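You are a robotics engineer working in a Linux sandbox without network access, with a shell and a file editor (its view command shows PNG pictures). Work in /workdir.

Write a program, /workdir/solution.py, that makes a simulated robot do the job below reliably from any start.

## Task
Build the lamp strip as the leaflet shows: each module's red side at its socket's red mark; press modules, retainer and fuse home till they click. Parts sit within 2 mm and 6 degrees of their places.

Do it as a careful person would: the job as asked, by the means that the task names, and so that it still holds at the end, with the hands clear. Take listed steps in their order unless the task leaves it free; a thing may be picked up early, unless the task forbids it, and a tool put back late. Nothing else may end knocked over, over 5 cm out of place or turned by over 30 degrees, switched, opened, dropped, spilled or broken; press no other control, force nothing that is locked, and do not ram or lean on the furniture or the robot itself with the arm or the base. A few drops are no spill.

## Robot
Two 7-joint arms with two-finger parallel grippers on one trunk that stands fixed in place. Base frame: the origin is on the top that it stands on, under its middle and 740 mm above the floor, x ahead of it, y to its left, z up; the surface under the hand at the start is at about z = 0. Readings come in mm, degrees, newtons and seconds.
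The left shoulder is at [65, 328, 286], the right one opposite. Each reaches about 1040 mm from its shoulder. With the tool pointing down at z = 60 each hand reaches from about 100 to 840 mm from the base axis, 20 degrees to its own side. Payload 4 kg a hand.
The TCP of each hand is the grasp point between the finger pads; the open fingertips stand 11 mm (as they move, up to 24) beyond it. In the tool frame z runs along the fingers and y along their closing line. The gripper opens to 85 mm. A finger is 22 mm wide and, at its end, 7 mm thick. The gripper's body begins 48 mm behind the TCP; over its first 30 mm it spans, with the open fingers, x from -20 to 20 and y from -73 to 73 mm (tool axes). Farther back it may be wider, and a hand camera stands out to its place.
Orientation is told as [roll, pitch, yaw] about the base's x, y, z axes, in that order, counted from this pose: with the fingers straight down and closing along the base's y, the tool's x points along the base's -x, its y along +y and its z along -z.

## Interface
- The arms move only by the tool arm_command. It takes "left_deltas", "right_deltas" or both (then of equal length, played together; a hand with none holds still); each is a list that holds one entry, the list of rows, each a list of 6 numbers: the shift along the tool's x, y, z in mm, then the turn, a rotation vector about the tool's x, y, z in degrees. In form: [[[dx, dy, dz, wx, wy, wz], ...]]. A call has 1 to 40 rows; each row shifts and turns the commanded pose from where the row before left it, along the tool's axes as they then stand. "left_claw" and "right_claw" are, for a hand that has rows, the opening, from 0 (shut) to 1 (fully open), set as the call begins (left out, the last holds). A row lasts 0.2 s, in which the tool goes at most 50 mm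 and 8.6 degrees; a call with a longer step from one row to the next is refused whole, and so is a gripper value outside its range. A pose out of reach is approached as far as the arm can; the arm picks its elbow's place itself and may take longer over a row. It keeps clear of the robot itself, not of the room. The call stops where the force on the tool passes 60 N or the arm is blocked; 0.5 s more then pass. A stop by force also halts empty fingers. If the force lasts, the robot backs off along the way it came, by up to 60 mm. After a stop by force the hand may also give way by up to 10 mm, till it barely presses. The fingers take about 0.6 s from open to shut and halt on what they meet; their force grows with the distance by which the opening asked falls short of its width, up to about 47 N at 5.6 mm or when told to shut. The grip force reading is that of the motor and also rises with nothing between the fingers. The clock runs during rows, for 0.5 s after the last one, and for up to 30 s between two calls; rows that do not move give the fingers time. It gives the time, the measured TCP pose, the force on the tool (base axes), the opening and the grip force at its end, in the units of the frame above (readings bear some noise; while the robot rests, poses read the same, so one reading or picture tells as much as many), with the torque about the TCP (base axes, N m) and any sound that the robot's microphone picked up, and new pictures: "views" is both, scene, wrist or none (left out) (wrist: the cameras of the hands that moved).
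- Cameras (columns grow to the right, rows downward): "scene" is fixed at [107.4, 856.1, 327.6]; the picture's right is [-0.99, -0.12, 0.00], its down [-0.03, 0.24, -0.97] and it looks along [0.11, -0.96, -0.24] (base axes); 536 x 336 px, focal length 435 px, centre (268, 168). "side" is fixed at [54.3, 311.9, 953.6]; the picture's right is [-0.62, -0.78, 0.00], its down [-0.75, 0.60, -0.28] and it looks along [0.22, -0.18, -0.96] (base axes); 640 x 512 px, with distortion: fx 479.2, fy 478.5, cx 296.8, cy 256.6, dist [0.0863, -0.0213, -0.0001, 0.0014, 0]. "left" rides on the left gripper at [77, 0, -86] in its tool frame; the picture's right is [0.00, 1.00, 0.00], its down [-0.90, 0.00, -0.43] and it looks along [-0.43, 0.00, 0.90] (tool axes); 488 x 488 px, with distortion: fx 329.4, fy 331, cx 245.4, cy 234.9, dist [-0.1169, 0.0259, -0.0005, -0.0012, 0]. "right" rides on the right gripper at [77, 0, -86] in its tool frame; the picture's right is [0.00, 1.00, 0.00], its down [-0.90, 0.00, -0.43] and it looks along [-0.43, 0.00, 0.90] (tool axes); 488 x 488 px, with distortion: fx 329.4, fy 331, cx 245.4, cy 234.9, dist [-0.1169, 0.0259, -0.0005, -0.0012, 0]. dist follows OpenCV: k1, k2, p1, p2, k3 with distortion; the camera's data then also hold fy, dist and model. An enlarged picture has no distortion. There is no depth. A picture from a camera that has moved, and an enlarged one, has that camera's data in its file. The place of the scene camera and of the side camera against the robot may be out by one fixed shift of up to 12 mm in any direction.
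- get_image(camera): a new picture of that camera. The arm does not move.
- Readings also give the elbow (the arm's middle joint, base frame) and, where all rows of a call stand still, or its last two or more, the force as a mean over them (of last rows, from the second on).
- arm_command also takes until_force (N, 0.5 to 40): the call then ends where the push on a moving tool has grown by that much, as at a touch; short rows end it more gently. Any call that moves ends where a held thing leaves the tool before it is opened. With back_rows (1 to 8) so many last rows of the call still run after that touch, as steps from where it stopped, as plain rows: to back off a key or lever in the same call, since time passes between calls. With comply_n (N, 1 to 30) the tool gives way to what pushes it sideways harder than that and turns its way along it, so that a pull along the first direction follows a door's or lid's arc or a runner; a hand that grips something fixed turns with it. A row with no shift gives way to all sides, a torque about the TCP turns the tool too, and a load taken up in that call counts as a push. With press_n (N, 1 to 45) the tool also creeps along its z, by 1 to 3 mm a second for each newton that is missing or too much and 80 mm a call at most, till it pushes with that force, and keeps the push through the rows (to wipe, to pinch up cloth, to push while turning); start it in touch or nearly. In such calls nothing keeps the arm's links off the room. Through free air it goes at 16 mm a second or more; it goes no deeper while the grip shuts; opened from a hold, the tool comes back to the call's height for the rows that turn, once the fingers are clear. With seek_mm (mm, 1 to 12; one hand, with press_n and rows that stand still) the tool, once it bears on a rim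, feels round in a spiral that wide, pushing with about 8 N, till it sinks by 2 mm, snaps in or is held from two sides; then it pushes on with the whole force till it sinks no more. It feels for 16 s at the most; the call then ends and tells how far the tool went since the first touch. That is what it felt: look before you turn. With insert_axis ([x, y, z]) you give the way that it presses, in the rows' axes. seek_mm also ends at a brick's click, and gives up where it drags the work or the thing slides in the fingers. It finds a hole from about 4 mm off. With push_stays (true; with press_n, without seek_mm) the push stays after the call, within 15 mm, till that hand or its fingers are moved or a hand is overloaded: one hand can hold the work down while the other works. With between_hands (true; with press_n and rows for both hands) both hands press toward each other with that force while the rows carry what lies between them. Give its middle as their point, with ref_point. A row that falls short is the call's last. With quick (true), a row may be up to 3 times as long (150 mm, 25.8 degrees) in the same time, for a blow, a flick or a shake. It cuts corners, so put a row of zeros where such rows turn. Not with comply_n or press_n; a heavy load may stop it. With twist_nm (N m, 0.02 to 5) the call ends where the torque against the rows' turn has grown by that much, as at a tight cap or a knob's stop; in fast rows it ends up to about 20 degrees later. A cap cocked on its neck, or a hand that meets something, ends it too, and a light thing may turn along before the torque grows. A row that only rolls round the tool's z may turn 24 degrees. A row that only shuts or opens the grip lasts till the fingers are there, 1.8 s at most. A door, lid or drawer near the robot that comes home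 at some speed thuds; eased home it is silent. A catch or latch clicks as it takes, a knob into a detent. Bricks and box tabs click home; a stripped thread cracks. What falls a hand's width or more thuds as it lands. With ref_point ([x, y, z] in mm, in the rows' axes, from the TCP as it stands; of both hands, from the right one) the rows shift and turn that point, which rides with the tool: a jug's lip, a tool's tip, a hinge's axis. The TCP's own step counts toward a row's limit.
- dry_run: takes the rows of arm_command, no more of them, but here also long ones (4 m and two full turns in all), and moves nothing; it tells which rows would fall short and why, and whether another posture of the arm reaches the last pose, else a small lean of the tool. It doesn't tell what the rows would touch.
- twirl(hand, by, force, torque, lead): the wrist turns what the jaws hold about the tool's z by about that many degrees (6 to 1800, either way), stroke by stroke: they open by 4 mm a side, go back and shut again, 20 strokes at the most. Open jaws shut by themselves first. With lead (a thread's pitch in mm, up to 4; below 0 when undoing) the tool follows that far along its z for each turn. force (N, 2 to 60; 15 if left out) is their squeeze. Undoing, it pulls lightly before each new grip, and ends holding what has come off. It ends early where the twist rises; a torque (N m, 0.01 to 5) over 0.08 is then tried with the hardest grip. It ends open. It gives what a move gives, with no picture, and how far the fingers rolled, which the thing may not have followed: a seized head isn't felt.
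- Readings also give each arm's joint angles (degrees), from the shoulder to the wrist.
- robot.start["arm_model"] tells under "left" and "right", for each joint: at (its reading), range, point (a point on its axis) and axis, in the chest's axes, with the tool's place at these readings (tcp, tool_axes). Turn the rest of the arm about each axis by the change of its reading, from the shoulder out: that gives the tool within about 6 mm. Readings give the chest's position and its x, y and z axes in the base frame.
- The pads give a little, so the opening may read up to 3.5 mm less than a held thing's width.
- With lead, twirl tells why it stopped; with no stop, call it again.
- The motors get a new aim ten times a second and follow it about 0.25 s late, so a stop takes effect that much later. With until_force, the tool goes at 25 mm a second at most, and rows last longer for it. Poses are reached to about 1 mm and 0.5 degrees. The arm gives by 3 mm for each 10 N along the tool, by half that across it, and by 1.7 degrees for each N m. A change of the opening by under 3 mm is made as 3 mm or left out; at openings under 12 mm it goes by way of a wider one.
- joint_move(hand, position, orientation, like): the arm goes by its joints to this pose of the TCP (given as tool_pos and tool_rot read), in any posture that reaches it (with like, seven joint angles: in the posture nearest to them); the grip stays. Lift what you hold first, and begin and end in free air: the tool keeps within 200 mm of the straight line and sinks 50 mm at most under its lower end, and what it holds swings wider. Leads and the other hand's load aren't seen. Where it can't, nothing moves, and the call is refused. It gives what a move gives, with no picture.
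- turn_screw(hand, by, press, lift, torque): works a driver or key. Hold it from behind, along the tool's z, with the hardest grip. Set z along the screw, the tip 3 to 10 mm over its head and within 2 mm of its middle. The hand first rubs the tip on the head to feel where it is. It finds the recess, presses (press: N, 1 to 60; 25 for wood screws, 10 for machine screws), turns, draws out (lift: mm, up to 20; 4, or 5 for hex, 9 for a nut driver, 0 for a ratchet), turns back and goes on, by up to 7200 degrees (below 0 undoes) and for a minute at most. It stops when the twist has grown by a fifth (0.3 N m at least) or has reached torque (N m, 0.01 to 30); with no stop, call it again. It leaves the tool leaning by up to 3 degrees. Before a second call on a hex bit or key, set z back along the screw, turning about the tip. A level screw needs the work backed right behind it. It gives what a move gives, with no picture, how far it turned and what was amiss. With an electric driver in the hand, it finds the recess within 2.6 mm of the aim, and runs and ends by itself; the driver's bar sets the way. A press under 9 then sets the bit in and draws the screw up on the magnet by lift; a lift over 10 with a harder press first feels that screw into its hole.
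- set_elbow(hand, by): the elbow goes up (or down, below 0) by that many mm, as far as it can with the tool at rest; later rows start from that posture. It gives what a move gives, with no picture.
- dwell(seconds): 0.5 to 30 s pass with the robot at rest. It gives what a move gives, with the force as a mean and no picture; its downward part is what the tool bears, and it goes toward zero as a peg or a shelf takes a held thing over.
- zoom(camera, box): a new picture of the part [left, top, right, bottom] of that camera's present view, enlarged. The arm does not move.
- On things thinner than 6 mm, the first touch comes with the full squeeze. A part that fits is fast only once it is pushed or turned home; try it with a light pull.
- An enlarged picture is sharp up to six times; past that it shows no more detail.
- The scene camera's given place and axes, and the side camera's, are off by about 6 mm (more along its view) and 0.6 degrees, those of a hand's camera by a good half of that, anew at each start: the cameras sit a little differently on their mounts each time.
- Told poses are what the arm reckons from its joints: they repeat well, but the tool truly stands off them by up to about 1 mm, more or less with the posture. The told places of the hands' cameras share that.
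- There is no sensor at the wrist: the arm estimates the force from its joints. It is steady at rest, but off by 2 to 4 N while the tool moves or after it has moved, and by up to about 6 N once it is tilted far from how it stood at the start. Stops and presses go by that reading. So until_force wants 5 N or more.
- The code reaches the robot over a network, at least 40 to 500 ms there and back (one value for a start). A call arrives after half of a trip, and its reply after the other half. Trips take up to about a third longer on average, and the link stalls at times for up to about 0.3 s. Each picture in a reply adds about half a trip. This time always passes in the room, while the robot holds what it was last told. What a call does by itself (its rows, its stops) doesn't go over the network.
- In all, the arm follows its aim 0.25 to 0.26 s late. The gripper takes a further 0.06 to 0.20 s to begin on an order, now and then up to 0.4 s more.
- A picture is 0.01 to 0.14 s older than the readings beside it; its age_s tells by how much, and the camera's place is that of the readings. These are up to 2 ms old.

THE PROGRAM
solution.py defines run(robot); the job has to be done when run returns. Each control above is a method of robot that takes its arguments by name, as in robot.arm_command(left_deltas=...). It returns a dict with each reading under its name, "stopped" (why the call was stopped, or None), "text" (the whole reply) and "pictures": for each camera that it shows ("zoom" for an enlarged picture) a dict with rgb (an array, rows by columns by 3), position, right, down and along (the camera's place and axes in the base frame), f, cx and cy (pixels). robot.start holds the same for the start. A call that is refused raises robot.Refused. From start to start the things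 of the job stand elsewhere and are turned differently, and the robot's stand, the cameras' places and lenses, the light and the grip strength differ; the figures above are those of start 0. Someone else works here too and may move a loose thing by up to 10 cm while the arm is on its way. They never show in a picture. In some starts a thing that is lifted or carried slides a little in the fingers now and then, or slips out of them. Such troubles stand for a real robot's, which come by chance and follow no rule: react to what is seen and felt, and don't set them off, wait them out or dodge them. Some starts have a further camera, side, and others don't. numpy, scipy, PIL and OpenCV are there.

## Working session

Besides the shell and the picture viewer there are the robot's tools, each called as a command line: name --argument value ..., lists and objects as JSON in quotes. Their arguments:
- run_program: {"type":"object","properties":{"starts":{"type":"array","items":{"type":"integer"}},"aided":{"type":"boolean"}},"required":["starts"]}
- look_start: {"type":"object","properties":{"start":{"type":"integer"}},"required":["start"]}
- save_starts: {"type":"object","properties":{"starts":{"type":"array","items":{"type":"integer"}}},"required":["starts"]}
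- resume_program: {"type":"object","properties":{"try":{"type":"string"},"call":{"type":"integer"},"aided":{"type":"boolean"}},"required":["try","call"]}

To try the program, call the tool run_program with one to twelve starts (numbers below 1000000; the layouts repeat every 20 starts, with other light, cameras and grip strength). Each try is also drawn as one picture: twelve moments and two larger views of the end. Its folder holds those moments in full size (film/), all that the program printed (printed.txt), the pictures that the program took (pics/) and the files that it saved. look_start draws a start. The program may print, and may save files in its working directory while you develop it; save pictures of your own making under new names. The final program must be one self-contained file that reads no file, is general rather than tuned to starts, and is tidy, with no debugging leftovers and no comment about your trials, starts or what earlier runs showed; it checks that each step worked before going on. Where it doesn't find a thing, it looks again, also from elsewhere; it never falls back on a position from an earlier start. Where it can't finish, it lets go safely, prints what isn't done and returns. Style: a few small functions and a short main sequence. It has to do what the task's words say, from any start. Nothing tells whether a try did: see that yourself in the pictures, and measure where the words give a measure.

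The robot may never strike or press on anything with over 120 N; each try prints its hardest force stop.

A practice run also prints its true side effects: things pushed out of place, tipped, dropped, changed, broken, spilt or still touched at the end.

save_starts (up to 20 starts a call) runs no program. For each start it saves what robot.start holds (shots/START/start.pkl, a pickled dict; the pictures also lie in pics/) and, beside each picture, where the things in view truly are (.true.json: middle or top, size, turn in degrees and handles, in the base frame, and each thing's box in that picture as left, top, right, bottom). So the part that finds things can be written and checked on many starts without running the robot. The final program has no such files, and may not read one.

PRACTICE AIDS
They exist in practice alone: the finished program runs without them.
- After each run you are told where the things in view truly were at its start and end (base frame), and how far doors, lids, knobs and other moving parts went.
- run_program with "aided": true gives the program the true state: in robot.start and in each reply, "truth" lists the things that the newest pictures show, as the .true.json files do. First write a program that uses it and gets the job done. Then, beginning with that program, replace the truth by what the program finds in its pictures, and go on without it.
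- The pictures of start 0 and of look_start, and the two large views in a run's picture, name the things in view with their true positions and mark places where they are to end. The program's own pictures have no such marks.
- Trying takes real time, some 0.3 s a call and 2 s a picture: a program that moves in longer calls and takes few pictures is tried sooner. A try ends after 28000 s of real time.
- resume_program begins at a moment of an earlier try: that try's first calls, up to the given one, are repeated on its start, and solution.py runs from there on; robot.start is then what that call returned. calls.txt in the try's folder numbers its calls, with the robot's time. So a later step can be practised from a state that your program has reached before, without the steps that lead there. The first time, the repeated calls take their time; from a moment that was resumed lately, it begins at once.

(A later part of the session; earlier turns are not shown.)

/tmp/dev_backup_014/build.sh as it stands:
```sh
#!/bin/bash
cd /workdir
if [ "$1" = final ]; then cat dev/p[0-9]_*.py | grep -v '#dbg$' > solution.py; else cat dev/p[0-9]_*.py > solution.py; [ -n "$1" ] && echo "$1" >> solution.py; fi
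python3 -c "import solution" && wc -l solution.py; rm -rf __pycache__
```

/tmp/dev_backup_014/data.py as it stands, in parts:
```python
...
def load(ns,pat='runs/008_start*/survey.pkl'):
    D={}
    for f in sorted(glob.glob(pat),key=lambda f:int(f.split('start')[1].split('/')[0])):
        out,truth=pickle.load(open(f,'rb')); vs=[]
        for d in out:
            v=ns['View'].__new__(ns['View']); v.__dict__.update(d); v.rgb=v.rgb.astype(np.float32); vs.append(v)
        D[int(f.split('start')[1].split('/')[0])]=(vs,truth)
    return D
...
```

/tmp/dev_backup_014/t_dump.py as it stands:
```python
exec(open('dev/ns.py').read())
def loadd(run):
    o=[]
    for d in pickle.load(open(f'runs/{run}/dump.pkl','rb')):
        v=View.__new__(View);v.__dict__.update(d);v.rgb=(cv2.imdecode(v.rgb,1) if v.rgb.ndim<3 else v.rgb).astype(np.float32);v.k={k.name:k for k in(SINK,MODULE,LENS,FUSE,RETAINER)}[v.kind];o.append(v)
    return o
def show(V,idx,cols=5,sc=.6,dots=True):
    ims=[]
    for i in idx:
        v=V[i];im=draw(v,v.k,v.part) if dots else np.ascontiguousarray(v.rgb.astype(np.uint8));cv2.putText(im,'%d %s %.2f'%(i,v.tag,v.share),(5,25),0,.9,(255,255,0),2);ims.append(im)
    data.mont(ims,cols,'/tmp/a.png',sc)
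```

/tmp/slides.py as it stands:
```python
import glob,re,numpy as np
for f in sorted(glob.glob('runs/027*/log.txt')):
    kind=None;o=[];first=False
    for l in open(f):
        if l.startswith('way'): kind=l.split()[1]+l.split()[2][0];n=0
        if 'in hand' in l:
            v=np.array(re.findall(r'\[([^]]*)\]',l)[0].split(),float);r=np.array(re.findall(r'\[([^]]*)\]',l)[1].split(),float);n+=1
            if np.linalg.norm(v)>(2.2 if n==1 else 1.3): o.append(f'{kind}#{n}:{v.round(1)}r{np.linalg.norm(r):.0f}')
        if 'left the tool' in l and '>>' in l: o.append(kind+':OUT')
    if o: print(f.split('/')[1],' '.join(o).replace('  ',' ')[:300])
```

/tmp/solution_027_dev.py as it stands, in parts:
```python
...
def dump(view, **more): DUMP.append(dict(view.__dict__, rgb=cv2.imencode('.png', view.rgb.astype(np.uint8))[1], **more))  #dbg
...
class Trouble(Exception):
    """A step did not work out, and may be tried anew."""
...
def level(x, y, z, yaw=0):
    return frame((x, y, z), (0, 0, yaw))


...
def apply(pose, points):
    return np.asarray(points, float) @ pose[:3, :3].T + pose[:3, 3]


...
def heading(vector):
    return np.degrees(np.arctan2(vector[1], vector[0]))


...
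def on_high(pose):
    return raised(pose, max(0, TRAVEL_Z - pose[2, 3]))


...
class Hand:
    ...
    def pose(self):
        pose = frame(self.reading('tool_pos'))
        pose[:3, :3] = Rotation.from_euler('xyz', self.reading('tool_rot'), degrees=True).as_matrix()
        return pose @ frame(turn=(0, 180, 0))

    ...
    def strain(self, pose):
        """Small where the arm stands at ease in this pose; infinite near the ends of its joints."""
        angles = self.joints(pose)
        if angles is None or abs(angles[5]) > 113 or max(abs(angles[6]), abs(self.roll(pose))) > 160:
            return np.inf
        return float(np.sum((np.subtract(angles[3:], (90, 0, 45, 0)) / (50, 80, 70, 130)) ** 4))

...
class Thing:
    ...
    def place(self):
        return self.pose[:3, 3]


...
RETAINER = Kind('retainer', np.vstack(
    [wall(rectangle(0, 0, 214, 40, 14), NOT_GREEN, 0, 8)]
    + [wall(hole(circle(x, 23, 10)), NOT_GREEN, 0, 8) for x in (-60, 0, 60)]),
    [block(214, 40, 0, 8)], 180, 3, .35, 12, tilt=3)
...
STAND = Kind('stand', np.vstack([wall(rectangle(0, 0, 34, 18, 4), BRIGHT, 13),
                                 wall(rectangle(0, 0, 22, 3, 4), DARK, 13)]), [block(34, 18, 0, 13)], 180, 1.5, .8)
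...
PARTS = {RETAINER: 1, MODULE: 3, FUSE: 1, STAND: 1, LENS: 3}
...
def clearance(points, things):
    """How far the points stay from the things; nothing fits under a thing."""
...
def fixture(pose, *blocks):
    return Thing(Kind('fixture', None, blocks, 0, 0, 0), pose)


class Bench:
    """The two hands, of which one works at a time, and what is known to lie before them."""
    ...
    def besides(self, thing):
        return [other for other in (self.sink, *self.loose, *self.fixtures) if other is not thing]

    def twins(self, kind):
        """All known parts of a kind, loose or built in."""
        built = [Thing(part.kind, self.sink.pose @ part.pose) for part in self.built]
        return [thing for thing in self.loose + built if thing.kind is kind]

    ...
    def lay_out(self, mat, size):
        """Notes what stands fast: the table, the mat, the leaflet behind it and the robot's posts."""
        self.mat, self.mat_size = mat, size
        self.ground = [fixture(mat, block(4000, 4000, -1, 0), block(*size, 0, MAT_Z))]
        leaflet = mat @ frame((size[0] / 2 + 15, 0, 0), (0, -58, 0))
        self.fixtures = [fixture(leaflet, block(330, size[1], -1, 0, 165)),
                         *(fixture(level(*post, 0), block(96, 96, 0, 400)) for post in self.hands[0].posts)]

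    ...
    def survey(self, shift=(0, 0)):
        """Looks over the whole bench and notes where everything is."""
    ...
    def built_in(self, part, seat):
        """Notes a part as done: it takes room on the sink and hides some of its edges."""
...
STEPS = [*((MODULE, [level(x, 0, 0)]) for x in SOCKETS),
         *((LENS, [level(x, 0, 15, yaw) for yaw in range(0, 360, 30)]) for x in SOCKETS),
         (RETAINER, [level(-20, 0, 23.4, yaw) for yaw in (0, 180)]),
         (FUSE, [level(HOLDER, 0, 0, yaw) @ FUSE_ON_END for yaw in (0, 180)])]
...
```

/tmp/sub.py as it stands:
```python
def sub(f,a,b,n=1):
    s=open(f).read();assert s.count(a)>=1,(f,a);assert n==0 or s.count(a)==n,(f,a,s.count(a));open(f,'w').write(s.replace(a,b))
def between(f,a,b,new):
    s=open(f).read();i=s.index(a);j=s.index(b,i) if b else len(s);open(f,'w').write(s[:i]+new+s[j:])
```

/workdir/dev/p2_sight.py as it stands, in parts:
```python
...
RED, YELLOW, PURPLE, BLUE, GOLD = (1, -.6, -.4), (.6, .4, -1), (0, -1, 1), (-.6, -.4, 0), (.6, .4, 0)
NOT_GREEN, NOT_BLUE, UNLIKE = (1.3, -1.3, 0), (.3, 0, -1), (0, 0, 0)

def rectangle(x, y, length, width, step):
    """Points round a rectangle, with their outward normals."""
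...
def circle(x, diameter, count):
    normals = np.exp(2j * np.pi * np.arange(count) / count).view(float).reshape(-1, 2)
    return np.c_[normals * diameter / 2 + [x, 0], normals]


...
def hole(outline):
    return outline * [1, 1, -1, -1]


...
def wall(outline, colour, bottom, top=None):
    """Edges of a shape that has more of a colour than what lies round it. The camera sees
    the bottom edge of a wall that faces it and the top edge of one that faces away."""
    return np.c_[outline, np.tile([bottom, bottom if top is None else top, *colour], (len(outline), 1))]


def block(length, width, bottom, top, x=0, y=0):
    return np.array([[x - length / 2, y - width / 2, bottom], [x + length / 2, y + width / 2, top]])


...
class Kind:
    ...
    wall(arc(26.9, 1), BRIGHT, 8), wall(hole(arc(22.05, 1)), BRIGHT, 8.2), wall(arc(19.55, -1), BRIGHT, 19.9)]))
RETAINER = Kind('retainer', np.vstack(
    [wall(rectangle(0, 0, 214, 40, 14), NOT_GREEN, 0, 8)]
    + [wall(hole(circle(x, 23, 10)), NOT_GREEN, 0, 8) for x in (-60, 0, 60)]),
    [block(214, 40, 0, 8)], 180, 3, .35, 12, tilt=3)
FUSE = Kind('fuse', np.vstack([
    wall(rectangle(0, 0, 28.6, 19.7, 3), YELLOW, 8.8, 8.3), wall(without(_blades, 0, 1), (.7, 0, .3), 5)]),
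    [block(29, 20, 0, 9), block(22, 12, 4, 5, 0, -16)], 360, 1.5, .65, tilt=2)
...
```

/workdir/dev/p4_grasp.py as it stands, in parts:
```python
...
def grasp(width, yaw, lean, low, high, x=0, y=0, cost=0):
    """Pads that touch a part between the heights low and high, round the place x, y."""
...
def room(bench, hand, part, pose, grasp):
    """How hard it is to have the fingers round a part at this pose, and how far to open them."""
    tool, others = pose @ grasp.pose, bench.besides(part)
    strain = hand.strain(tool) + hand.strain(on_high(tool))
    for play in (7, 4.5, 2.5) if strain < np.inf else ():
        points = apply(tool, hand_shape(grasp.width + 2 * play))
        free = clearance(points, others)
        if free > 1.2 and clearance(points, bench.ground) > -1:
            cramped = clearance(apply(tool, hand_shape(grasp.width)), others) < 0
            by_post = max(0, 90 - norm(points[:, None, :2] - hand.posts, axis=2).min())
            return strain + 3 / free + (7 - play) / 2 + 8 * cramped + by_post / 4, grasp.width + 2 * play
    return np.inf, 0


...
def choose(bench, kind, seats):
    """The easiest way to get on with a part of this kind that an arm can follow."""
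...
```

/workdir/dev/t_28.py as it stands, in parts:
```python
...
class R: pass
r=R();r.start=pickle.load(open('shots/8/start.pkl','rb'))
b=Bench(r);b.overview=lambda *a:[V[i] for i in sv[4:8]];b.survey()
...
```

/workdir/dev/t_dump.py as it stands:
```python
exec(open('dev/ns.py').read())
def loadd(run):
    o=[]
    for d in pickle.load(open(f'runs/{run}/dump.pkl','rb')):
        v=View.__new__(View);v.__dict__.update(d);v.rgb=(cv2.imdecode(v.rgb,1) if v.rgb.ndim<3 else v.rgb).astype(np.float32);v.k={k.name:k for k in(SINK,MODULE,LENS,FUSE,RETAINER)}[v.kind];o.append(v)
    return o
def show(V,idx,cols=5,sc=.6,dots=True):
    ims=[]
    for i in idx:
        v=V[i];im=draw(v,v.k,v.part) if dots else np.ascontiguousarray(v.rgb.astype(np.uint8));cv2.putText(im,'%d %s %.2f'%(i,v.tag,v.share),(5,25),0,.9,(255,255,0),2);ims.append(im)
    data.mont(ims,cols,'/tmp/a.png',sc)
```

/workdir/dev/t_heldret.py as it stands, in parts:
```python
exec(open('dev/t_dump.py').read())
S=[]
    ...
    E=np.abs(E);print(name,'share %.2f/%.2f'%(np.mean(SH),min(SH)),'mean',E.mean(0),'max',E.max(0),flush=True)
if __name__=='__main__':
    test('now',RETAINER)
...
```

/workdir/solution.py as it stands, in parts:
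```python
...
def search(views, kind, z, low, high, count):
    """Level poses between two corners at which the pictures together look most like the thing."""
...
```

```bash
cd /workdir/dev; cat > /tmp/e7.py <<'EOF'
exec(open('/tmp/sub.py').read())
sub('p2_sight.py', "NOT_GREEN, NOT_BLUE, UNLIKE = (1.3, -1.3, 0), (.3, 0, -1), (0, 0, 0)", "NOT_CYAN, NOT_BLUE, UNLIKE = (1.6, -1.1, -.7), (.3, 0, -1), (0, 0, 0)")
between('p2_sight.py', "RETAINER = Kind(", "FUSE = Kind(", '''RETAINER = Kind('retainer', np.vstack(
    [wall(rectangle(0, 0, 214, 40, 8), NOT_CYAN, 0, 8)]
    + [wall(hole(circle(x, 23, 14)), NOT_CYAN, 0, 8) for x in (-60, 0, 60)]
    + [wall(hole(circle(x, 8, 8)), NOT_CYAN, 0, 8) for x in (-96, 96)]),
    [block(214, 40, 0, 8)], 180, 3, .35, 12, tilt=3)
''')
sub('p4_grasp.py', "    strain = hand.strain(tool) + hand.strain(on_high(tool))\n", "    strain = hand.strain(tool) + hand.strain(on_high(tool))\n    floor = min(0, clearance([pose[:3, 3]], bench.ground)) - 1\n")
sub('p4_grasp.py', "clearance(points, bench.ground) > -1:", "clearance(points, bench.ground) > floor:")
EOF
python3 /tmp/e7.py; ./build.sh
```

```text
1117 solution.py
```

run_program --starts '[64,65,66,67,68,69,70,71,73,74,76,79]'

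```text
start 64: the program ran to its end; ended at 540 s after 321 calls; force stops 0; side effects: none; picture: runs/028_start64/film.png
truly, at the start (base frame, mm): finned heat sink middle [295.0, 40.0, 40.0], turned -90.0 degrees; frosted lens middle [165.0, 93.0, 13.0], turned -177.0 degrees; frosted lens middle [292.0, -189.0, 19.0], turned 165.0 degrees; frosted lens middle [475.0, -35.0, 19.0], turned -3.0 degrees; white lamp module middle [216.0, 134.0, 16.0], turned -93.0 degrees; white lamp module middle [254.0, 240.0, 16.0], turned -133.0 degrees; white lamp module middle [433.0, 188.0, 16.0], turned 127.0 degrees; black lens retainer middle [415.0, 40.0, 22.0], turned -90.0 degrees; yellow blade fuse middle [418.0, -103.0, 11.0], turned 101.0 degrees; lamp strip leaflet middle [632.0, -10.0, 133.0], turned -88.0 degrees; lamp strip kit board middle [355.0, 40.0, 10.0], turned -90.0 degrees
truly, at the end (base frame, mm): finned heat sink middle [293.0, 38.0, 40.0], turned -90.0 degrees; frosted lens middle [293.0, 118.0, 65.0], turned -177.0 degrees; frosted lens middle [293.0, 57.0, 65.0], turned 150.0 degrees; frosted lens middle [293.0, -2.0, 65.0], turned -104.0 degrees; white lamp module middle [293.0, 58.0, 48.0], turned -90.0 degrees; white lamp module middle [293.0, 118.0, 48.0], turned -90.0 degrees; white lamp module middle [293.0, -2.0, 48.0], turned -90.0 degrees; black lens retainer middle [293.0, 58.0, 66.0], turned -90.0 degrees; yellow blade fuse middle [293.0, -72.0, 55.0], turned -89.0 degrees; beige work t-shirt middle [375.0, 636.0, 41.0], its own corners (two of the hem, then the upper outer ends) [[239.0, 680.0, 2.0], [375.0, 655.0, 1.0], [289.0, 559.0, 3.0], [305.0, 715.0, 1.0]], the middle of its top edge [515.0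, 627.0, 9.0], 13% lying open
Trouble: the lens has been moved
The lamp strip is built.

start 65: the program ran to its end; ended at 557 s after 303 calls; force stops 0; side effects: none; picture: runs/028_start65/film.png
truly, at the start (base frame, mm): finned heat sink middle [315.0, 41.0, 40.0], turned 81.0 degrees; frosted lens middle [194.0, -35.0, 13.0], turned 129.0 degrees; frosted lens middle [328.0, -203.0, 19.0], turned 29.0 degrees; frosted lens middle [477.0, -16.0, 19.0], turned 93.0 degrees; white lamp module middle [196.0, 184.0, 14.0], turned 81.0 degrees; white lamp module middle [291.0, 326.0, 16.0], turned -167.0 degrees; white lamp module middle [343.0, 214.0, 16.0], turned -141.0 degrees; black lens retainer middle [415.0, 40.0, 22.0], turned -90.0 degrees; yellow blade fuse middle [479.0, -125.0, 11.0], turned 140.0 degrees; lamp strip leaflet middle [631.0, 109.0, 133.0], turned -92.0 degrees; lamp strip kit board middle [355.0, 40.0, 10.0], turned -90.0 degrees
truly, at the end (base frame, mm): finned heat sink middle [313.0, 40.0, 40.0], turned 80.0 degrees; frosted lens middle [310.0, 21.0, 65.0], turned 163.0 degrees; frosted lens middle [320.0, 80.0, 65.0], turned 65.0 degrees; frosted lens middle [300.0, -39.0, 65.0], turned 163.0 degrees; white lamp module middle [310.0, 20.0, 48.0], turned 80.0 degrees; white lamp module middle [320.0, 79.0, 48.0], turned 80.0 degrees; white lamp module middle [300.0, -39.0, 48.0], turned 80.0 degrees; black lens retainer middle [310.0, 20.0, 66.0], turned -100.0 degrees; yellow blade fuse middle [332.0, 148.0, 55.0], turned 81.0 degrees; beige work t-shirt middle [375.0, 636.0, 41.0], its own corners (two of the hem, then the upper outer ends) [[239.0, 680.0, 2.0], [375.0, 655.0, 1.0], [289.0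, 559.0, 3.0], [305.0, 715.0, 1.0]], the middle of its top edge [514.0, 627.0, 9.0], 13% lying open
The lamp strip is built.

start 66: the program ran to its end; ended at 639 s after 371 calls; force stops 0; side effects: none; picture: runs/028_start66/film.png
truly, at the start (base frame, mm): finned heat sink middle [300.0, 95.0, 40.0], turned -90.0 degrees; frosted lens middle [161.0, 157.0, 13.0], turned -49.0 degrees; frosted lens middle [306.0, -208.0, 19.0], turned 142.0 degrees; frosted lens middle [466.0, -126.0, 19.0], turned -176.0 degrees; white lamp module middle [206.0, 233.0, 16.0], turned 150.0 degrees; white lamp module middle [263.0, 349.0, 16.0], turned 115.0 degrees; white lamp module middle [370.0, 174.0, 16.0], turned -98.0 degrees; black lens retainer middle [420.0, 96.0, 22.0], turned -90.0 degrees; yellow blade fuse middle [364.0, 65.0, 11.0], turned 27.0 degrees; lamp strip leaflet middle [627.0, 92.0, 133.0], turned -89.0 degrees; lamp strip kit board middle [360.0, 96.0, 10.0], turned -90.0 degrees
truly, at the end (base frame, mm): finned heat sink middle [298.0, 93.0, 40.0], turned -90.0 degrees; frosted lens middle [298.0, 173.0, 65.0], turned -33.0 degrees; frosted lens middle [299.0, 53.0, 65.0], turned 133.0 degrees; frosted lens middle [298.0, 113.0, 65.0], turned -63.0 degrees; white lamp module middle [298.0, 113.0, 48.0], turned -89.0 degrees; white lamp module middle [298.0, 53.0, 48.0], turned -90.0 degrees; white lamp module middle [298.0, 173.0, 48.0], turned -90.0 degrees; black lens retainer middle [298.0, 113.0, 66.0], turned -90.0 degrees; yellow blade fuse middle [299.0, -17.0, 55.0], turned -90.0 degrees; beige work t-shirt middle [375.0, 686.0, 41.0], its own corners (two of the hem, then the upper outer ends) [[239.0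, 730.0, 2.0], [375.0, 705.0, 1.0], [289.0, 609.0, 3.0], [305.0, 765.0, 1.0]], the middle of its top edge [515.0, 677.0, 9.0], 13% lying open
The lamp strip is built.

start 67: the program ran to its end; ended at 567 s after 336 calls; force stops 0; side effects: none; picture: runs/028_start67/film.png
truly, at the start (base frame, mm): finned heat sink middle [245.0, 90.0, 40.0], turned -90.0 degrees; frosted lens middle [178.0, -47.0, 19.0], turned -140.0 degrees; frosted lens middle [384.0, -168.0, 19.0], turned 109.0 degrees; frosted lens middle [424.0, 55.0, 19.0], turned 87.0 degrees; white lamp module middle [160.0, 206.0, 16.0], turned -141.0 degrees; white lamp module middle [291.0, 364.0, 16.0], turned 41.0 degrees; white lamp module middle [358.0, 254.0, 16.0], turned -10.0 degrees; black lens retainer middle [365.0, 90.0, 22.0], turned -90.0 degrees; yellow blade fuse middle [446.0, -68.0, 11.0], turned -22.0 degrees; lamp strip leaflet middle [582.0, 77.0, 133.0], turned -89.0 degrees; lamp strip kit board middle [305.0, 90.0, 10.0], turned -90.0 degrees
truly, at the end (base frame, mm): finned heat sink middle [242.0, 87.0, 40.0], turned -90.0 degrees; frosted lens middle [243.0, 47.0, 65.0], turned -80.0 degrees; frosted lens middle [242.0, 108.0, 65.0], turned 130.0 degrees; frosted lens middle [242.0, 167.0, 65.0], turned 177.0 degrees; white lamp module middle [242.0, 167.0, 48.0], turned -90.0 degrees; white lamp module middle [242.0, 47.0, 48.0], turned -90.0 degrees; white lamp module middle [242.0, 107.0, 48.0], turned -90.0 degrees; black lens retainer middle [242.0, 107.0, 66.0], turned -90.0 degrees; yellow blade fuse middle [243.0, -23.0, 55.0], turned -90.0 degrees; beige work t-shirt middle [325.0, 686.0, 41.0], its own corners (two of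 the hem, then the upper outer ends) [[189.0, 730.0, 2.0], [325.0, 705.0, 1.0], [239.0, 609.0, 3.0], [255.0, 765.0, 1.0]], the middle of its top edge [465.0, 677.0, 9.0], 13% lying open
The lamp strip is built.

start 68: the program ran to its end; ended at 568 s after 298 calls; force stops 0; side effects: none; picture: runs/028_start68/film.png
truly, at the start (base frame, mm): finned heat sink middle [295.0, 140.0, 40.0], turned -90.0 degrees; frosted lens middle [275.0, -89.0, 19.0], turned 109.0 degrees; frosted lens middle [311.0, -207.0, 19.0], turned 63.0 degrees; frosted lens middle [470.0, 38.0, 19.0], turned 42.0 degrees; white lamp module middle [197.0, 338.0, 14.0], turned -83.0 degrees; white lamp module middle [362.0, 422.0, 16.0], turned -124.0 degrees; white lamp module middle [410.0, 296.0, 16.0], turned -38.0 degrees; black lens retainer middle [415.0, 140.0, 22.0], turned -90.0 degrees; yellow blade fuse middle [464.0, -70.0, 11.0], turned 62.0 degrees; lamp strip leaflet middle [628.0, 119.0, 133.0], turned -88.0 degrees; lamp strip kit board middle [355.0, 140.0, 10.0], turned -90.0 degrees; beige work t-shirt middle [375.0, 736.0, 41.0], its own corners (two of the hem, then the upper outer ends) [[239.0, 780.0, 2.0], [375.0, 755.0, 1.0], [289.0, 659.0, 3.0], [305.0, 815.0, 1.0]], the middle of its top edge [514.0, 727.0, 9.0], 13% lying open
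truly, at the end (base frame, mm): finned heat sink middle [292.0, 140.0, 40.0], turned -90.0 degrees; frosted lens middle [293.0, 160.0, 65.0], turned 139.0 degrees; frosted lens middle [293.0, 100.0, 65.0], turned 109.0 degrees; frosted lens middle [293.0, 220.0, 65.0], turned 134.0 degrees; white lamp module middle [292.0, 100.0, 48.0], turned -90.0 degrees; white lamp module middle [292.0, 160.0, 48.0], turned -90.0 degrees; white lamp module middle [293.0, 220.0, 48.0], turned -90.0 degrees; black lens retainer middle [292.0, 160.0, 66.0], turned -90.0 degrees; yellow blade fuse middle [292.0, 30.0, 55.0], turned -90.0 degrees; beige work t-shirt middle [375.0, 736.0, 41.0], its own corners (two of the hem, then the upper outer ends) [[239.0, 780.0, 2.0], [375.0, 755.0, 1.0], [289.0, 659.0, 3.0], [305.0, 815.0, 1.0]], the middle of its top edge [514.0, 727.0, 9.0], 13% lying open
The lamp strip is built.

start 69: the program ran to its end; ended at 580 s after 297 calls; force stops 0; side effects: none; picture: runs/028_start69/film.png
truly, at the start (base frame, mm): finned heat sink middle [295.0, -10.0, 40.0], turned -90.0 degrees; frosted lens middle [153.0, -117.0, 13.0], turned -133.0 degrees; frosted lens middle [370.0, -309.0, 19.0], turned 101.0 degrees; frosted lens middle [483.0, -188.0, 19.0], turned 47.0 degrees; white lamp module middle [221.0, 199.0, 16.0], turned 102.0 degrees; white lamp module middle [286.0, 232.0, 16.0], turned -109.0 degrees; white lamp module middle [425.0, 200.0, 16.0], turned 128.0 degrees; black lens retainer middle [415.0, -10.0, 22.0], turned -90.0 degrees; yellow blade fuse middle [472.0, -68.0, 11.0], turned 149.0 degrees; lamp strip leaflet middle [620.0, -13.0, 133.0], turned -89.0 degrees; lamp strip kit board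 middle [355.0, -10.0, 10.0], turned -90.0 degrees
truly, at the end (base frame, mm): finned heat sink middle [293.0, -11.0, 40.0], turned -90.0 degrees; frosted lens middle [293.0, -51.0, 65.0], turned -148.0 degrees; frosted lens middle [293.0, 9.0, 65.0], turned -180.0 degrees; frosted lens middle [293.0, 69.0, 65.0], turned 98.0 degrees; white lamp module middle [293.0, -51.0, 48.0], turned -90.0 degrees; white lamp module middle [293.0, 69.0, 48.0], turned -90.0 degrees; white lamp module middle [293.0, 9.0, 48.0], turned -90.0 degrees; black lens retainer middle [293.0, 9.0, 66.0], turned -90.0 degrees; yellow blade fuse middle [293.0, -121.0, 55.0], turned -90.0 degrees; beige work t-shirt middle [375.0, 586.0, 41.0], its own corners (two of the hem, then the upper outer ends) [[239.0, 630.0, 2.0], [375.0, 605.0, 1.0], [289.0, 509.0, 3.0], [305.0, 665.0, 1.0]], the middle of its top edge [515.0, 577.0, 9.0], 13% lying open
The lamp strip is built.

start 70: the program ran to its end; ended at 510 s after 297 calls; force stops 0; side effects: none; picture: runs/028_start70/film.png
truly, at the start (base frame, mm): finned heat sink middle [295.0, 40.0, 40.0], turned -90.0 degrees; frosted lens middle [212.0, 7.0, 19.0], turned 55.0 degrees; frosted lens middle [454.0, -240.0, 19.0], turned 171.0 degrees; frosted lens middle [492.0, -82.0, 19.0], turned -21.0 degrees; white lamp module middle [242.0, 218.0, 16.0], turned -108.0 degrees; white lamp module middle [313.0, 273.0, 16.0], turned 10.0 degrees; white lamp module middle [418.0, 197.0, 16.0], turned -139.0 degrees; black lens retainer middle [415.0, 40.0, 22.0], turned -90.0 degrees; yellow blade fuse middle [469.0, 23.0, 11.0], turned 34.0 degrees; lamp strip leaflet middle [629.0, 27.0, 133.0], turned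 -90.0 degrees; lamp strip kit board middle [355.0, 40.0, 10.0], turned -90.0 degrees; beige work t-shirt middle [375.0, 636.0, 41.0], its own corners (two of the hem, then the upper outer ends) [[239.0, 680.0, 2.0], [375.0, 655.0, 1.0], [289.0, 559.0, 3.0], [305.0, 715.0, 1.0]], the middle of its top edge [515.0, 627.0, 9.0], 13% lying open
truly, at the end (base frame, mm): finned heat sink middle [340.0, 64.0, 40.0], turned -91.0 degrees; frosted lens middle [340.0, 24.0, 65.0], turned 110.0 degrees; frosted lens middle [341.0, 144.0, 65.0], turned -101.0 degrees; frosted lens middle [340.0, 84.0, 65.0], turned 51.0 degrees; white lamp module middle [341.0, 144.0, 48.0], turned -90.0 degrees; white lamp module middle [339.0, 24.0, 48.0], turned -91.0 degrees; white lamp module middle [340.0, 84.0, 48.0], turned -90.0 degrees; black lens retainer middle [340.0, 84.0, 66.0], turned -90.0 degrees; yellow blade fuse middle [339.0, -46.0, 55.0], turned -90.0 degrees; beige work t-shirt middle [375.0, 636.0, 41.0], its own corners (two of the hem, then the upper outer ends) [[239.0, 680.0, 2.0], [375.0, 655.0, 1.0], [289.0, 559.0, 3.0], [305.0, 715.0, 1.0]], the middle of its top edge [515.0, 627.0, 9.0], 13% lying open
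The lamp strip is built.

start 71: the program ran to its end; ended at 518 s after 312 calls; force stops 0; side effects: none; picture: runs/028_start71/film.png
truly, at the start (base frame, mm): finned heat sink middle [295.0, 40.0, 40.0], turned -90.0 degrees; frosted lens middle [236.0, -258.0, 19.0], turned -135.0 degrees; frosted lens middle [476.0, -193.0, 19.0], turned 125.0 degrees; frosted lens middle [320.0, -182.0, 19.0], turned 88.0 degrees; white lamp module middle [291.0, 205.0, 16.0], turned 61.0 degrees; white lamp module middle [355.0, 305.0, 16.0], turned 164.0 degrees; white lamp module middle [405.0, 192.0, 16.0], turned -35.0 degrees; black lens retainer middle [415.0, 40.0, 22.0], turned -90.0 degrees; yellow blade fuse middle [475.0, -49.0, 11.0], turned 117.0 degrees; lamp strip leaflet middle [629.0, 60.0, 133.0], turned -88.0 degrees; lamp strip kit board middle [355.0, 40.0, 10.0], turned -90.0 degrees
truly, at the end (base frame, mm): finned heat sink middle [293.0, 41.0, 40.0], turned -90.0 degrees; frosted lens middle [293.0, 61.0, 65.0], turned -174.0 degrees; frosted lens middle [293.0, 1.0, 65.0], turned -176.0 degrees; frosted lens middle [292.0, 121.0, 65.0], turned 46.0 degrees; white lamp module middle [293.0, 1.0, 48.0], turned -90.0 degrees; white lamp module middle [293.0, 61.0, 48.0], turned -90.0 degrees; white lamp module middle [292.0, 121.0, 48.0], turned -90.0 degrees; black lens retainer middle [293.0, 61.0, 66.0], turned -90.0 degrees; yellow blade fuse middle [293.0, -69.0, 55.0], turned -90.0 degrees; beige work t-shirt middle [375.0, 636.0, 41.0], its own corners (two of the hem, then the upper outer ends) [[239.0, 680.0, 2.0], [375.0, 655.0, 1.0], [289.0, 559.0, 3.0], [305.0, 715.0, 1.0]], the middle of its top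 edge [515.0, 627.0, 9.0], 13% lying open
The lamp strip is built.

start 73: the program ran to its end; ended at 580 s after 318 calls; force stops 0; side effects: none; picture: runs/028_start73/film.png
truly, at the start (base frame, mm): finned heat sink middle [295.0, 90.0, 40.0], turned -90.0 degrees; frosted lens middle [135.0, 19.0, 13.0], turned -10.0 degrees; frosted lens middle [461.0, -160.0, 19.0], turned -94.0 degrees; frosted lens middle [370.0, -56.0, 19.0], turned -176.0 degrees; white lamp module middle [294.0, 314.0, 16.0], turned 38.0 degrees; white lamp module middle [335.0, 372.0, 16.0], turned 178.0 degrees; white lamp module middle [385.0, 280.0, 16.0], turned -110.0 degrees; black lens retainer middle [415.0, 90.0, 22.0], turned -90.0 degrees; yellow blade fuse middle [426.0, -62.0, 11.0], turned 95.0 degrees; lamp strip kit board middle [355.0, 90.0, 10.0], turned -90.0 degrees; lamp strip leaflet middle [629.0, 72.0, 133.0], turned -89.0 degrees
truly, at the end (base frame, mm): finned heat sink middle [292.0, 91.0, 40.0], turned -90.0 degrees; frosted lens middle [293.0, 50.0, 65.0], turned 35.0 degrees; frosted lens middle [293.0, 171.0, 65.0], turned 17.0 degrees; frosted lens middle [293.0, 110.0, 65.0], turned -98.0 degrees; white lamp module middle [292.0, 51.0, 48.0], turned -90.0 degrees; white lamp module middle [292.0, 111.0, 48.0], turned -90.0 degrees; white lamp module middle [292.0, 171.0, 48.0], turned -90.0 degrees; black lens retainer middle [292.0, 111.0, 66.0], turned -90.0 degrees; yellow blade fuse middle [292.0, -20.0, 55.0], turned -90.0 degrees; beige work t-shirt middle [375.0, 686.0, 41.0], its own corners (two of the hem, then the upper outer ends) [[239.0, 730.0, 2.0], [375.0, 705.0, 1.0], [289.0, 609.0, 3.0],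 [305.0, 765.0, 1.0]], the middle of its top edge [515.0, 677.0, 9.0], 13% lying open
The lamp strip is built.

start 74: the program ran to its end; ended at 784 s after 345 calls; force stops 0; side effects: none; picture: runs/028_start74/film.png
truly, at the start (base frame, mm): finned heat sink middle [245.0, 140.0, 40.0], turned -90.0 degrees; frosted lens middle [166.0, 4.0, 19.0], turned -84.0 degrees; frosted lens middle [258.0, -206.0, 19.0], turned -100.0 degrees; frosted lens middle [246.0, -44.0, 19.0], turned -78.0 degrees; white lamp module middle [192.0, 333.0, 16.0], turned -11.0 degrees; white lamp module middle [298.0, 423.0, 16.0], turned 10.0 degrees; white lamp module middle [388.0, 361.0, 16.0], turned 69.0 degrees; black lens retainer middle [365.0, 140.0, 22.0], turned -90.0 degrees; yellow blade fuse middle [314.0, 58.0, 11.0], turned 3.0 degrees; lamp strip leaflet middle [571.0, 116.0, 133.0], turned -89.0 degrees; beige work t-shirt middle [325.0, 736.0, 41.0], its own corners (two of the hem, then the upper outer ends) [[189.0, 780.0, 2.0], [325.0, 755.0, 1.0], [239.0, 659.0, 3.0], [255.0, 815.0, 1.0]], the middle of its top edge [464.0, 727.0, 9.0], 13% lying open; lamp strip kit board middle [305.0, 140.0, 10.0], turned -90.0 degrees
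truly, at the end (base frame, mm): finned heat sink middle [243.0, 139.0, 40.0], turned -90.0 degrees; frosted lens middle [244.0, 219.0, 65.0], turned -23.0 degrees; frosted lens middle [244.0, 99.0, 65.0], turned -111.0 degrees; frosted lens middle [244.0, 159.0, 65.0], turned -77.0 degrees; white lamp module middle [243.0, 99.0, 48.0], turned -90.0 degrees; white lamp module middle [244.0, 159.0, 48.0], turned -90.0 degrees; white lamp module middle [244.0, 219.0, 48.0], turned -90.0 degrees; black lens retainer middle [244.0, 159.0, 66.0], turned -90.0 degrees; yellow blade fuse middle [244.0, 29.0, 55.0], turned -90.0 degrees; beige work t-shirt middle [325.0, 736.0, 41.0], its own corners (two of the hem, then the upper outer ends) [[189.0, 780.0, 2.0], [325.0, 755.0, 1.0], [239.0, 659.0, 3.0], [255.0, 815.0, 1.0]], the middle of its top edge [464.0, 727.0, 9.0], 13% lying open
The lamp strip is built.

start 76: the program ran to its end; ended at 517 s after 297 calls; force stops 0; side effects: none; picture: runs/028_start76/film.png
truly, at the start (base frame, mm): finned heat sink middle [248.0, -6.0, 40.0], turned -89.0 degrees; frosted lens middle [212.0, -332.0, 19.0], turned 111.0 degrees; frosted lens middle [423.0, -274.0, 19.0], turned -138.0 degrees; frosted lens middle [430.0, -217.0, 19.0], turned -11.0 degrees; white lamp module middle [180.0, 231.0, 16.0], turned 30.0 degrees; white lamp module middle [238.0, 259.0, 16.0], turned -4.0 degrees; white lamp module middle [310.0, 162.0, 16.0], turned -152.0 degrees; black lens retainer middle [368.0, -5.0, 22.0], turned -89.0 degrees; yellow blade fuse middle [421.0, -40.0, 11.0], turned -136.0 degrees; lamp strip leaflet middle [581.0, -21.0, 133.0], turned -90.0 degrees; lamp strip kit board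 middle [308.0, -5.0, 10.0], turned -89.0 degrees
truly, at the end (base frame, mm): finned heat sink middle [246.0, -7.0, 40.0], turned -89.0 degrees; frosted lens middle [246.0, -47.0, 65.0], turned 43.0 degrees; frosted lens middle [246.0, 13.0, 65.0], turned -76.0 degrees; frosted lens middle [245.0, 73.0, 65.0], turned 41.0 degrees; white lamp module middle [246.0, -47.0, 48.0], turned -90.0 degrees; white lamp module middle [246.0, 13.0, 48.0], turned -89.0 degrees; white lamp module middle [245.0, 73.0, 48.0], turned -89.0 degrees; black lens retainer middle [246.0, 13.0, 66.0], turned -89.0 degrees; yellow blade fuse middle [248.0, -117.0, 55.0], turned -89.0 degrees; beige work t-shirt middle [325.0, 586.0, 41.0], its own corners (two of the hem, then the upper outer ends) [[189.0, 630.0, 2.0], [325.0, 605.0, 1.0], [239.0, 509.0, 3.0], [255.0, 665.0, 1.0]], the middle of its top edge [465.0, 577.0, 9.0], 13% lying open
The lamp strip is built.

start 79: the program ran to its end; ended at 629 s after 320 calls; force stops 0; side effects: none; picture: runs/028_start79/film.png
truly, at the start (base frame, mm): finned heat sink middle [245.0, 140.0, 40.0], turned -90.0 degrees; frosted lens middle [102.0, 132.0, 13.0], turned -51.0 degrees; frosted lens middle [443.0, -103.0, 19.0], turned 10.0 degrees; frosted lens middle [438.0, 11.0, 19.0], turned 113.0 degrees; white lamp module middle [215.0, 330.0, 16.0], turned -90.0 degrees; white lamp module middle [263.0, 377.0, 16.0], turned 13.0 degrees; white lamp module middle [438.0, 285.0, 16.0], turned 170.0 degrees; black lens retainer middle [365.0, 140.0, 22.0], turned -90.0 degrees; yellow blade fuse middle [303.0, 195.0, 11.0], turned -8.0 degrees; lamp strip leaflet middle [575.0, 140.0, 133.0], turned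 -90.0 degrees; lamp strip kit board middle [305.0, 140.0, 10.0], turned -90.0 degrees; beige work t-shirt middle [325.0, 736.0, 41.0], its own corners (two of the hem, then the upper outer ends) [[189.0, 780.0, 2.0], [325.0, 755.0, 1.0], [239.0, 659.0, 3.0], [255.0, 815.0, 1.0]], the middle of its top edge [465.0, 727.0, 9.0], 13% lying open
truly, at the end (base frame, mm): finned heat sink middle [243.0, 139.0, 40.0], turned -90.0 degrees; frosted lens middle [243.0, 218.0, 65.0], turned -40.0 degrees; frosted lens middle [243.0, 99.0, 65.0], turned 50.0 degrees; frosted lens middle [243.0, 159.0, 65.0], turned 143.0 degrees; white lamp module middle [243.0, 219.0, 48.0], turned -90.0 degrees; white lamp module middle [243.0, 99.0, 48.0], turned -90.0 degrees; white lamp module middle [243.0, 159.0, 48.0], turned -90.0 degrees; black lens retainer middle [243.0, 159.0, 66.0], turned -90.0 degrees; yellow blade fuse middle [243.0, 29.0, 55.0], turned -90.0 degrees; beige work t-shirt middle [325.0, 736.0, 41.0], its own corners (two of the hem, then the upper outer ends) [[189.0, 780.0, 2.0], [325.0, 755.0, 1.0], [239.0, 659.0, 3.0], [255.0, 815.0, 1.0]], the middle of its top edge [465.0, 727.0, 9.0], 13% lying open
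The lamp strip is built.
```

```bash
cd /workdir; cp solution.py /tmp/solution_028_dev.py; rm -rf /tmp/dev_backup_028; cp -r dev /tmp/dev_backup_028; grep -n "heat sink\|mount\|>>" runs/028_start70/log.txt | head -9 | cut -c1-130; sed -i 's/027/028/' /tmp/slides.py; python3 /tmp/slides.py; cat > /tmp/near.py <<'EOF'
import glob,re,sys,numpy as np,collections
T=collections.defaultdict(list)
for f in sorted(sum((glob.glob(f'runs/{r}_*/log.txt') for r in sys.argv[1:]),[])):
    s=f.split('start')[1].split('/')[0];kind=None;n=0;prev=''
    for l in open(f):
        if l.startswith('way'):
            kind=l.split()[1];n=0;c=float(re.search(r'cost (\S+)',l)[1]);T['cost '+kind+l.split()[2][0]].append((c,s))
        if l.startswith('  touch'):
            n+=1;v=np.array(re.findall(r'\[([^]]*)\]',l)[0].split(),float);T['touch z '+kind].append((v[2],s))
            if n>1:T['retry '+kind].append((n,s))
        if l.startswith('  no touch'):T['notouch '+kind].append((1,s))
        if l.startswith('  top press') and not prev.startswith('  top press') and 'snap' not in prev:T['top '+kind].append((1,s))
        if l.startswith('  in hand'):T['-hand '+kind].append((-float(l.split()[2]),s))
        if l.startswith('  hover'):T['-hover '+kind].append((-float(l.split()[1]),s))
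        if l.startswith('  after'):T['-after'].append((-float(l.split()[1]),s))
        if l.startswith('located'):T['-loc '+l.split()[1]].append((-float(re.search(r' (\d\.\d+) ',l)[1]),s))
        if l.startswith('mount'):T['mount'].append((float(l.split()[-1]),s))
        if l.startswith('UNFOLD'):T['unfold'].append((1,s))
        if l.startswith('    DRY'):T['dry'].append((1,s))
        prev=l
for k in sorted(T):
    v=sorted(T[k],reverse=True);print(k,len(v),'med %.2f'%np.median([a for a,_ in v]),' '.join('%.2f@%s'%x for x in v[:5]))
EOF
python3 /tmp/near.py 027 028
```

```text
10:located heat sink 0.95 [295.   40.   36.5] -90.0 moved 1.97
11:located heat sink 0.98 [295.9  41.3  36.7] -90.2 moved 1.56
12:located heat sink 0.9 [295.2  38.6  36.6] -90.2 moved 2.82
13:mount left [-2.5  0.8 -2.3] [ 0.26  0.48 -0.37] [295.5  39.9  38.7] 0.06
14:located heat sink 0.97 [296.9  39.8  39.6] -89.9 moved 1.43
15:located heat sink 0.98 [297.1  38.4  39.1] -89.8 moved 1.45
16:located heat sink 0.9 [293.9  40.4  39.3] -89.7 moved 3.78
17:mount right [2.  0.2 1.9] [-0.25 -0.59  0.91] [295.4  39.5  38. ] 0.05
34:located heat sink 0.67 [341.8  67.4  38.4] -91.4 moved 54.17
028_start68 fuseT#2:[-0.1 1.4 -1. ]r0
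028_start70 moduleT#2:[-0.1 -0.2 -2.1]r0 retainerT#3:[ 0.  0.1 -5. ]r1 fuseT#2:[-0.2 -0.4 -3.2]r0
028_start73 moduleT#2:[-0.2 0. -2.6]r0 fuseT#2:[-0.  1.1 -2.3]r0
028_start74 moduleT#2:[ 0.  0.3 -3.8]r1 retainerT#1:[-0.3 0.2 -4.6]r1
-after 72 med -0.86 -0.56@70 -0.56@70 -0.58@57 -0.67@57 -0.72@70
-hand fuse 131 med -1.00 -0.50@79 -0.50@74 -0.50@69 -0.50@58 -0.55@73
-hand lens 400 med -0.90 -0.71@53 -0.73@63 -0.75@63 -0.75@60 -0.76@74
-hand module 392 med -0.71 -0.54@65 -0.54@65 -0.56@65 -0.56@65 -0.57@65
-hand retainer 154 med -0.49 -0.17@54 -0.23@54 -0.24@54 -0.26@54 -0.27@54
-hover fuse 83 med -1.00 -0.83@54 -0.83@54 -0.87@59 -0.90@67 -0.90@59
-hover lens 145 med -0.97 -0.47@57 -0.72@57 -0.78@57 -0.83@60 -0.86@62
-hover module 166 med -0.94 -0.39@68 -0.64@55 -0.66@55 -0.67@55 -0.67@55
-hover retainer 44 med -0.50 -0.32@70 -0.33@70 -0.36@57 -0.39@57 -0.41@61
-loc fuse 49 med -1.00 -1.00@79 -1.00@79 -1.00@76 -1.00@76 -1.00@74
-loc heat 342 med -0.71 -0.45@64 -0.46@52 -0.47@58 -0.48@61 -0.48@58
-loc lens 74 med -0.97 -0.78@57 -0.86@69 -0.86@62 -0.86@52 -0.92@79
-loc module 103 med -0.97 -0.63@68 -0.86@55 -0.87@55 -0.90@79 -0.90@64
-loc retainer 24 med -0.57 -0.39@70 -0.44@57 -0.52@76 -0.52@61 -0.52@58
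cost fuseF 25 med 13.99 18.16@62 16.98@68 16.11@59 15.43@57 15.22@65
cost fuseT 24 med 12.02 13.29@55 13.28@54 13.26@79 13.24@74 13.24@59
cost lensF 1 med 7.04 7.04@62
cost lensT 73 med 1.14 3.74@76 3.66@56 2.51@57 2.42@74 2.41@54
cost moduleF 24 med 7.10 17.62@55 17.56@55 8.90@68 8.65@74 8.65@54
cost moduleT 79 med 2.31 6.74@54 6.68@66 6.39@54 5.74@59 5.57@57
cost retainerT 24 med 0.60 2.66@70 2.07@57 1.37@74 1.37@60 1.37@54
dry 4 med 1.00 1.00@55 1.00@55 1.00@55 1.00@55
mount 49 med 0.06 0.32@57 0.09@66 0.09@61 0.08@79 0.08@71
retry retainer 3 med 2.00 3.00@54 2.00@61 2.00@54
top fuse 7 med 1.00 1.00@71 1.00@67 1.00@66 1.00@61 1.00@58
touch z fuse 24 med 2.90 4.70@57 4.46@61 4.13@67 4.13@64 3.95@53
touch z lens 72 med 0.64 1.37@57 1.36@66 1.33@64 1.30@62 1.21@61
touch z module 72 med 0.91 2.06@66 1.94@59 1.75@74 1.73@52 1.67@70
touch z retainer 27 med 1.71 11.23@54 9.98@61 9.52@54 3.70@54 2.46@74
```

```bash
cd /workdir; cat > dev/t_moves.py <<'EOF'
"""offline: planner under random moves of one thing. usage: t_moves.py seed trials"""
exec(open('dev/t_dump.py').read())
import os,time
class R: pass
START=pickle.load(open('shots/8/start.pkl','rb'))
def bench0():
    r=R();r.start=START;b=Bench(r)
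    for h in b.hands: h.can_follow=lambda p:True;h.park=h.unfold=lambda:0
    return b
if not os.path.exists('/tmp/layouts.pkl'):
    L={}
    for d in sorted(glob.glob('runs/02[78]_start*')):
        s=int(d.split('start')[1])%20
        if s in L: continue
        V=[v for v in loadd(d[5:]) if v.tag=='survey'];b=bench0();b.overview=lambda *a:V[:4] if s==17 else V[4:8];b.survey()
        L[s]=(b.mat,b.mat_size,b.sink.pose,[(t.kind.name,t.pose) for t in b.loose])
    pickle.dump(L,open('/tmp/layouts.pkl','wb'))
L=pickle.load(open('/tmp/layouts.pkl','rb'));KS={k.name:k for k in PARTS}
def outline(t): return apply(t.pose,np.c_[t.kind.edges[:,:2],np.full(len(t.kind.edges),-80)])
def setup(s):
    b=bench0();b.lay_out(*L[s][:2]);b.sink.pose=L[s][2];b.loose=[Thing(KS[k],p) for k,p in L[s][3]];b.rests=[replace(t) for t in b.twins(RETAINER)];return b
def trial(rng):
    s=rng.choice(list(L));b=setup(s)
    movable=[b.sink,b.sink]+[t for t in b.loose if t.kind not in(STAND,RETAINER)]
    t=movable[rng.integers(len(movable))];p0=t.pose
    rests=[fixture(b.rests[0].pose,block(10,60,-12,0,-55),block(10,60,-12,0,55))]
    for _ in range(200):
        a=rng.uniform(0,2*np.pi);d=rng.uniform(40,100);t.pose=level(d*np.cos(a),d*np.sin(a),0)@p0
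        on=lambda p:(abs(apply(inv(b.mat),p)[...,:2])<np.array(b.mat_size)/2).all()
        if clearance(outline(t),b.besides(t)+rests)>6 and all(clearance(outline(o),[t])>6 for o in b.loose if o is not t) and (on(t.place) or not on(p0[:3,3])): break
    else: return
    for kind,seats in STEPS:
        if t is not b.sink and kind is not t.kind:
            part=next(p for p in b.loose if p.kind is kind);b.built_in(part,seats[0]);continue
        try:
            for n in range(3):
                w=choose(b,kind,[b.sink.pose@x for x in seats])
                if w.final: break
                w.part.pose=w.goal
            else: raise Trouble('loop')
            b.built_in(w.part,inv(b.sink.pose)@w.goal)
        except Trouble as e:
            left=[p for p in b.loose if p.kind is kind]
            print('FAIL layout',s,'moved',t.kind.name,(t.place-p0[:3,3])[:2].round(),e,[(p.place[:2].round().tolist(),apply(inv(b.sink.pose),p.place)[:2].round().tolist(),round(heading(p.pose[:3,0]))) for p in left],flush=True);return False
    return True
if __name__=='__main__':
    rng=np.random.default_rng(int(sys.argv[1]));t0=time.time();r=[trial(rng) for _ in range(int(sys.argv[2]))] if len(sys.argv)>2 else []
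    print(len(L),'layouts; ok',r.count(True),'fail',r.count(False),'%.0fs'%(time.time()-t0))
EOF
timeout 570 python3 dev/t_moves.py 0
```

```text
20 layouts; ok 0 fail 0 0s
```

```bash
cd /workdir; export OMP_NUM_THREADS=1; timeout 560 python3 dev/t_moves.py 1 70 > /tmp/m1 2>&1 & OMP_NUM_THREADS=1 timeout 560 python3 dev/t_moves.py 2 70 > /tmp/m2 2>&1; wait; cat /tmp/m1 /tmp/m2 | cut -c1-220
```

```text
FAIL layout 1 moved heat sink [ 48. -14.] no hand can take the retainer [([414.0, 139.0], [-14.0, 72.0], 90)]
```

```bash
cd /workdir; sed -i 's/for play in (7, 4.5, 2.5) if/for play in (7, 4.5, 2.5, 1.5) if/' dev/p4_grasp.py; cat > /tmp/t7.py <<'EOF'
exec(open('dev/t_moves.py').read().split("if __name__")[0])
for s in (1,10,17,3):
    o=[]
    for gap in (76,74,72,71,70,69,68,66):
        b=setup(s);r=b.twins(RETAINER)[0];loc=apply(inv(b.sink.pose),r.place);b.sink.pose=b.sink.pose@level(-25,loc[1]-gap*np.sign(loc[1]),0)
        for kind,seats in STEPS[:6]: b.built_in(next(p for p in b.loose if p.kind is kind),seats[0])
        try: w=choose(b,RETAINER,[b.sink.pose@x for x in STEPS[6][1]]);o.append('%d:%s%.1f g%d x%d'%(gap,'TF'[not w.final],w.cost,w.gaps[0],w.grasp.pose[0,3]))
        except Trouble: o.append('%d:--'%gap)
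    print(s,' '.join(o))
EOF
python3 /tmp/t7.py; python3 - <<'EOF'
exec(open('dev/t_dump.py').read())
V=loadd('028_start70');I=[i for i,v in enumerate(V) if v.kind=='retainer' and v.tag in('locate','hover')]
show(V,I[:3],3,.9)
EOF
```

```text
1 76:T4.4 g49 x0 74:T4.7 g49 x0 72:T9.8 g45 x0 71:T10.3 g43 x0 70:-- 69:-- 68:-- 66:--
10 76:T3.0 g54 x0 74:T3.9 g49 x0 72:T4.9 g45 x0 71:T5.4 g43 x0 70:T8.9 g49 x0 69:T8.9 g45 x0 68:T9.9 g45 x0 66:--
17 76:T3.1 g54 x0 74:T4.0 g49 x0 72:T5.0 g45 x0 71:T5.5 g43 x0 70:T10.0 g43 x0 69:-- 68:-- 66:--
3 76:T3.5 g49 x0 74:T5.0 g49 x0 72:T6.0 g45 x0 71:T6.5 g43 x0 70:T10.0 g45 x0 69:T10.0 g45 x0 68:-- 66:--
```

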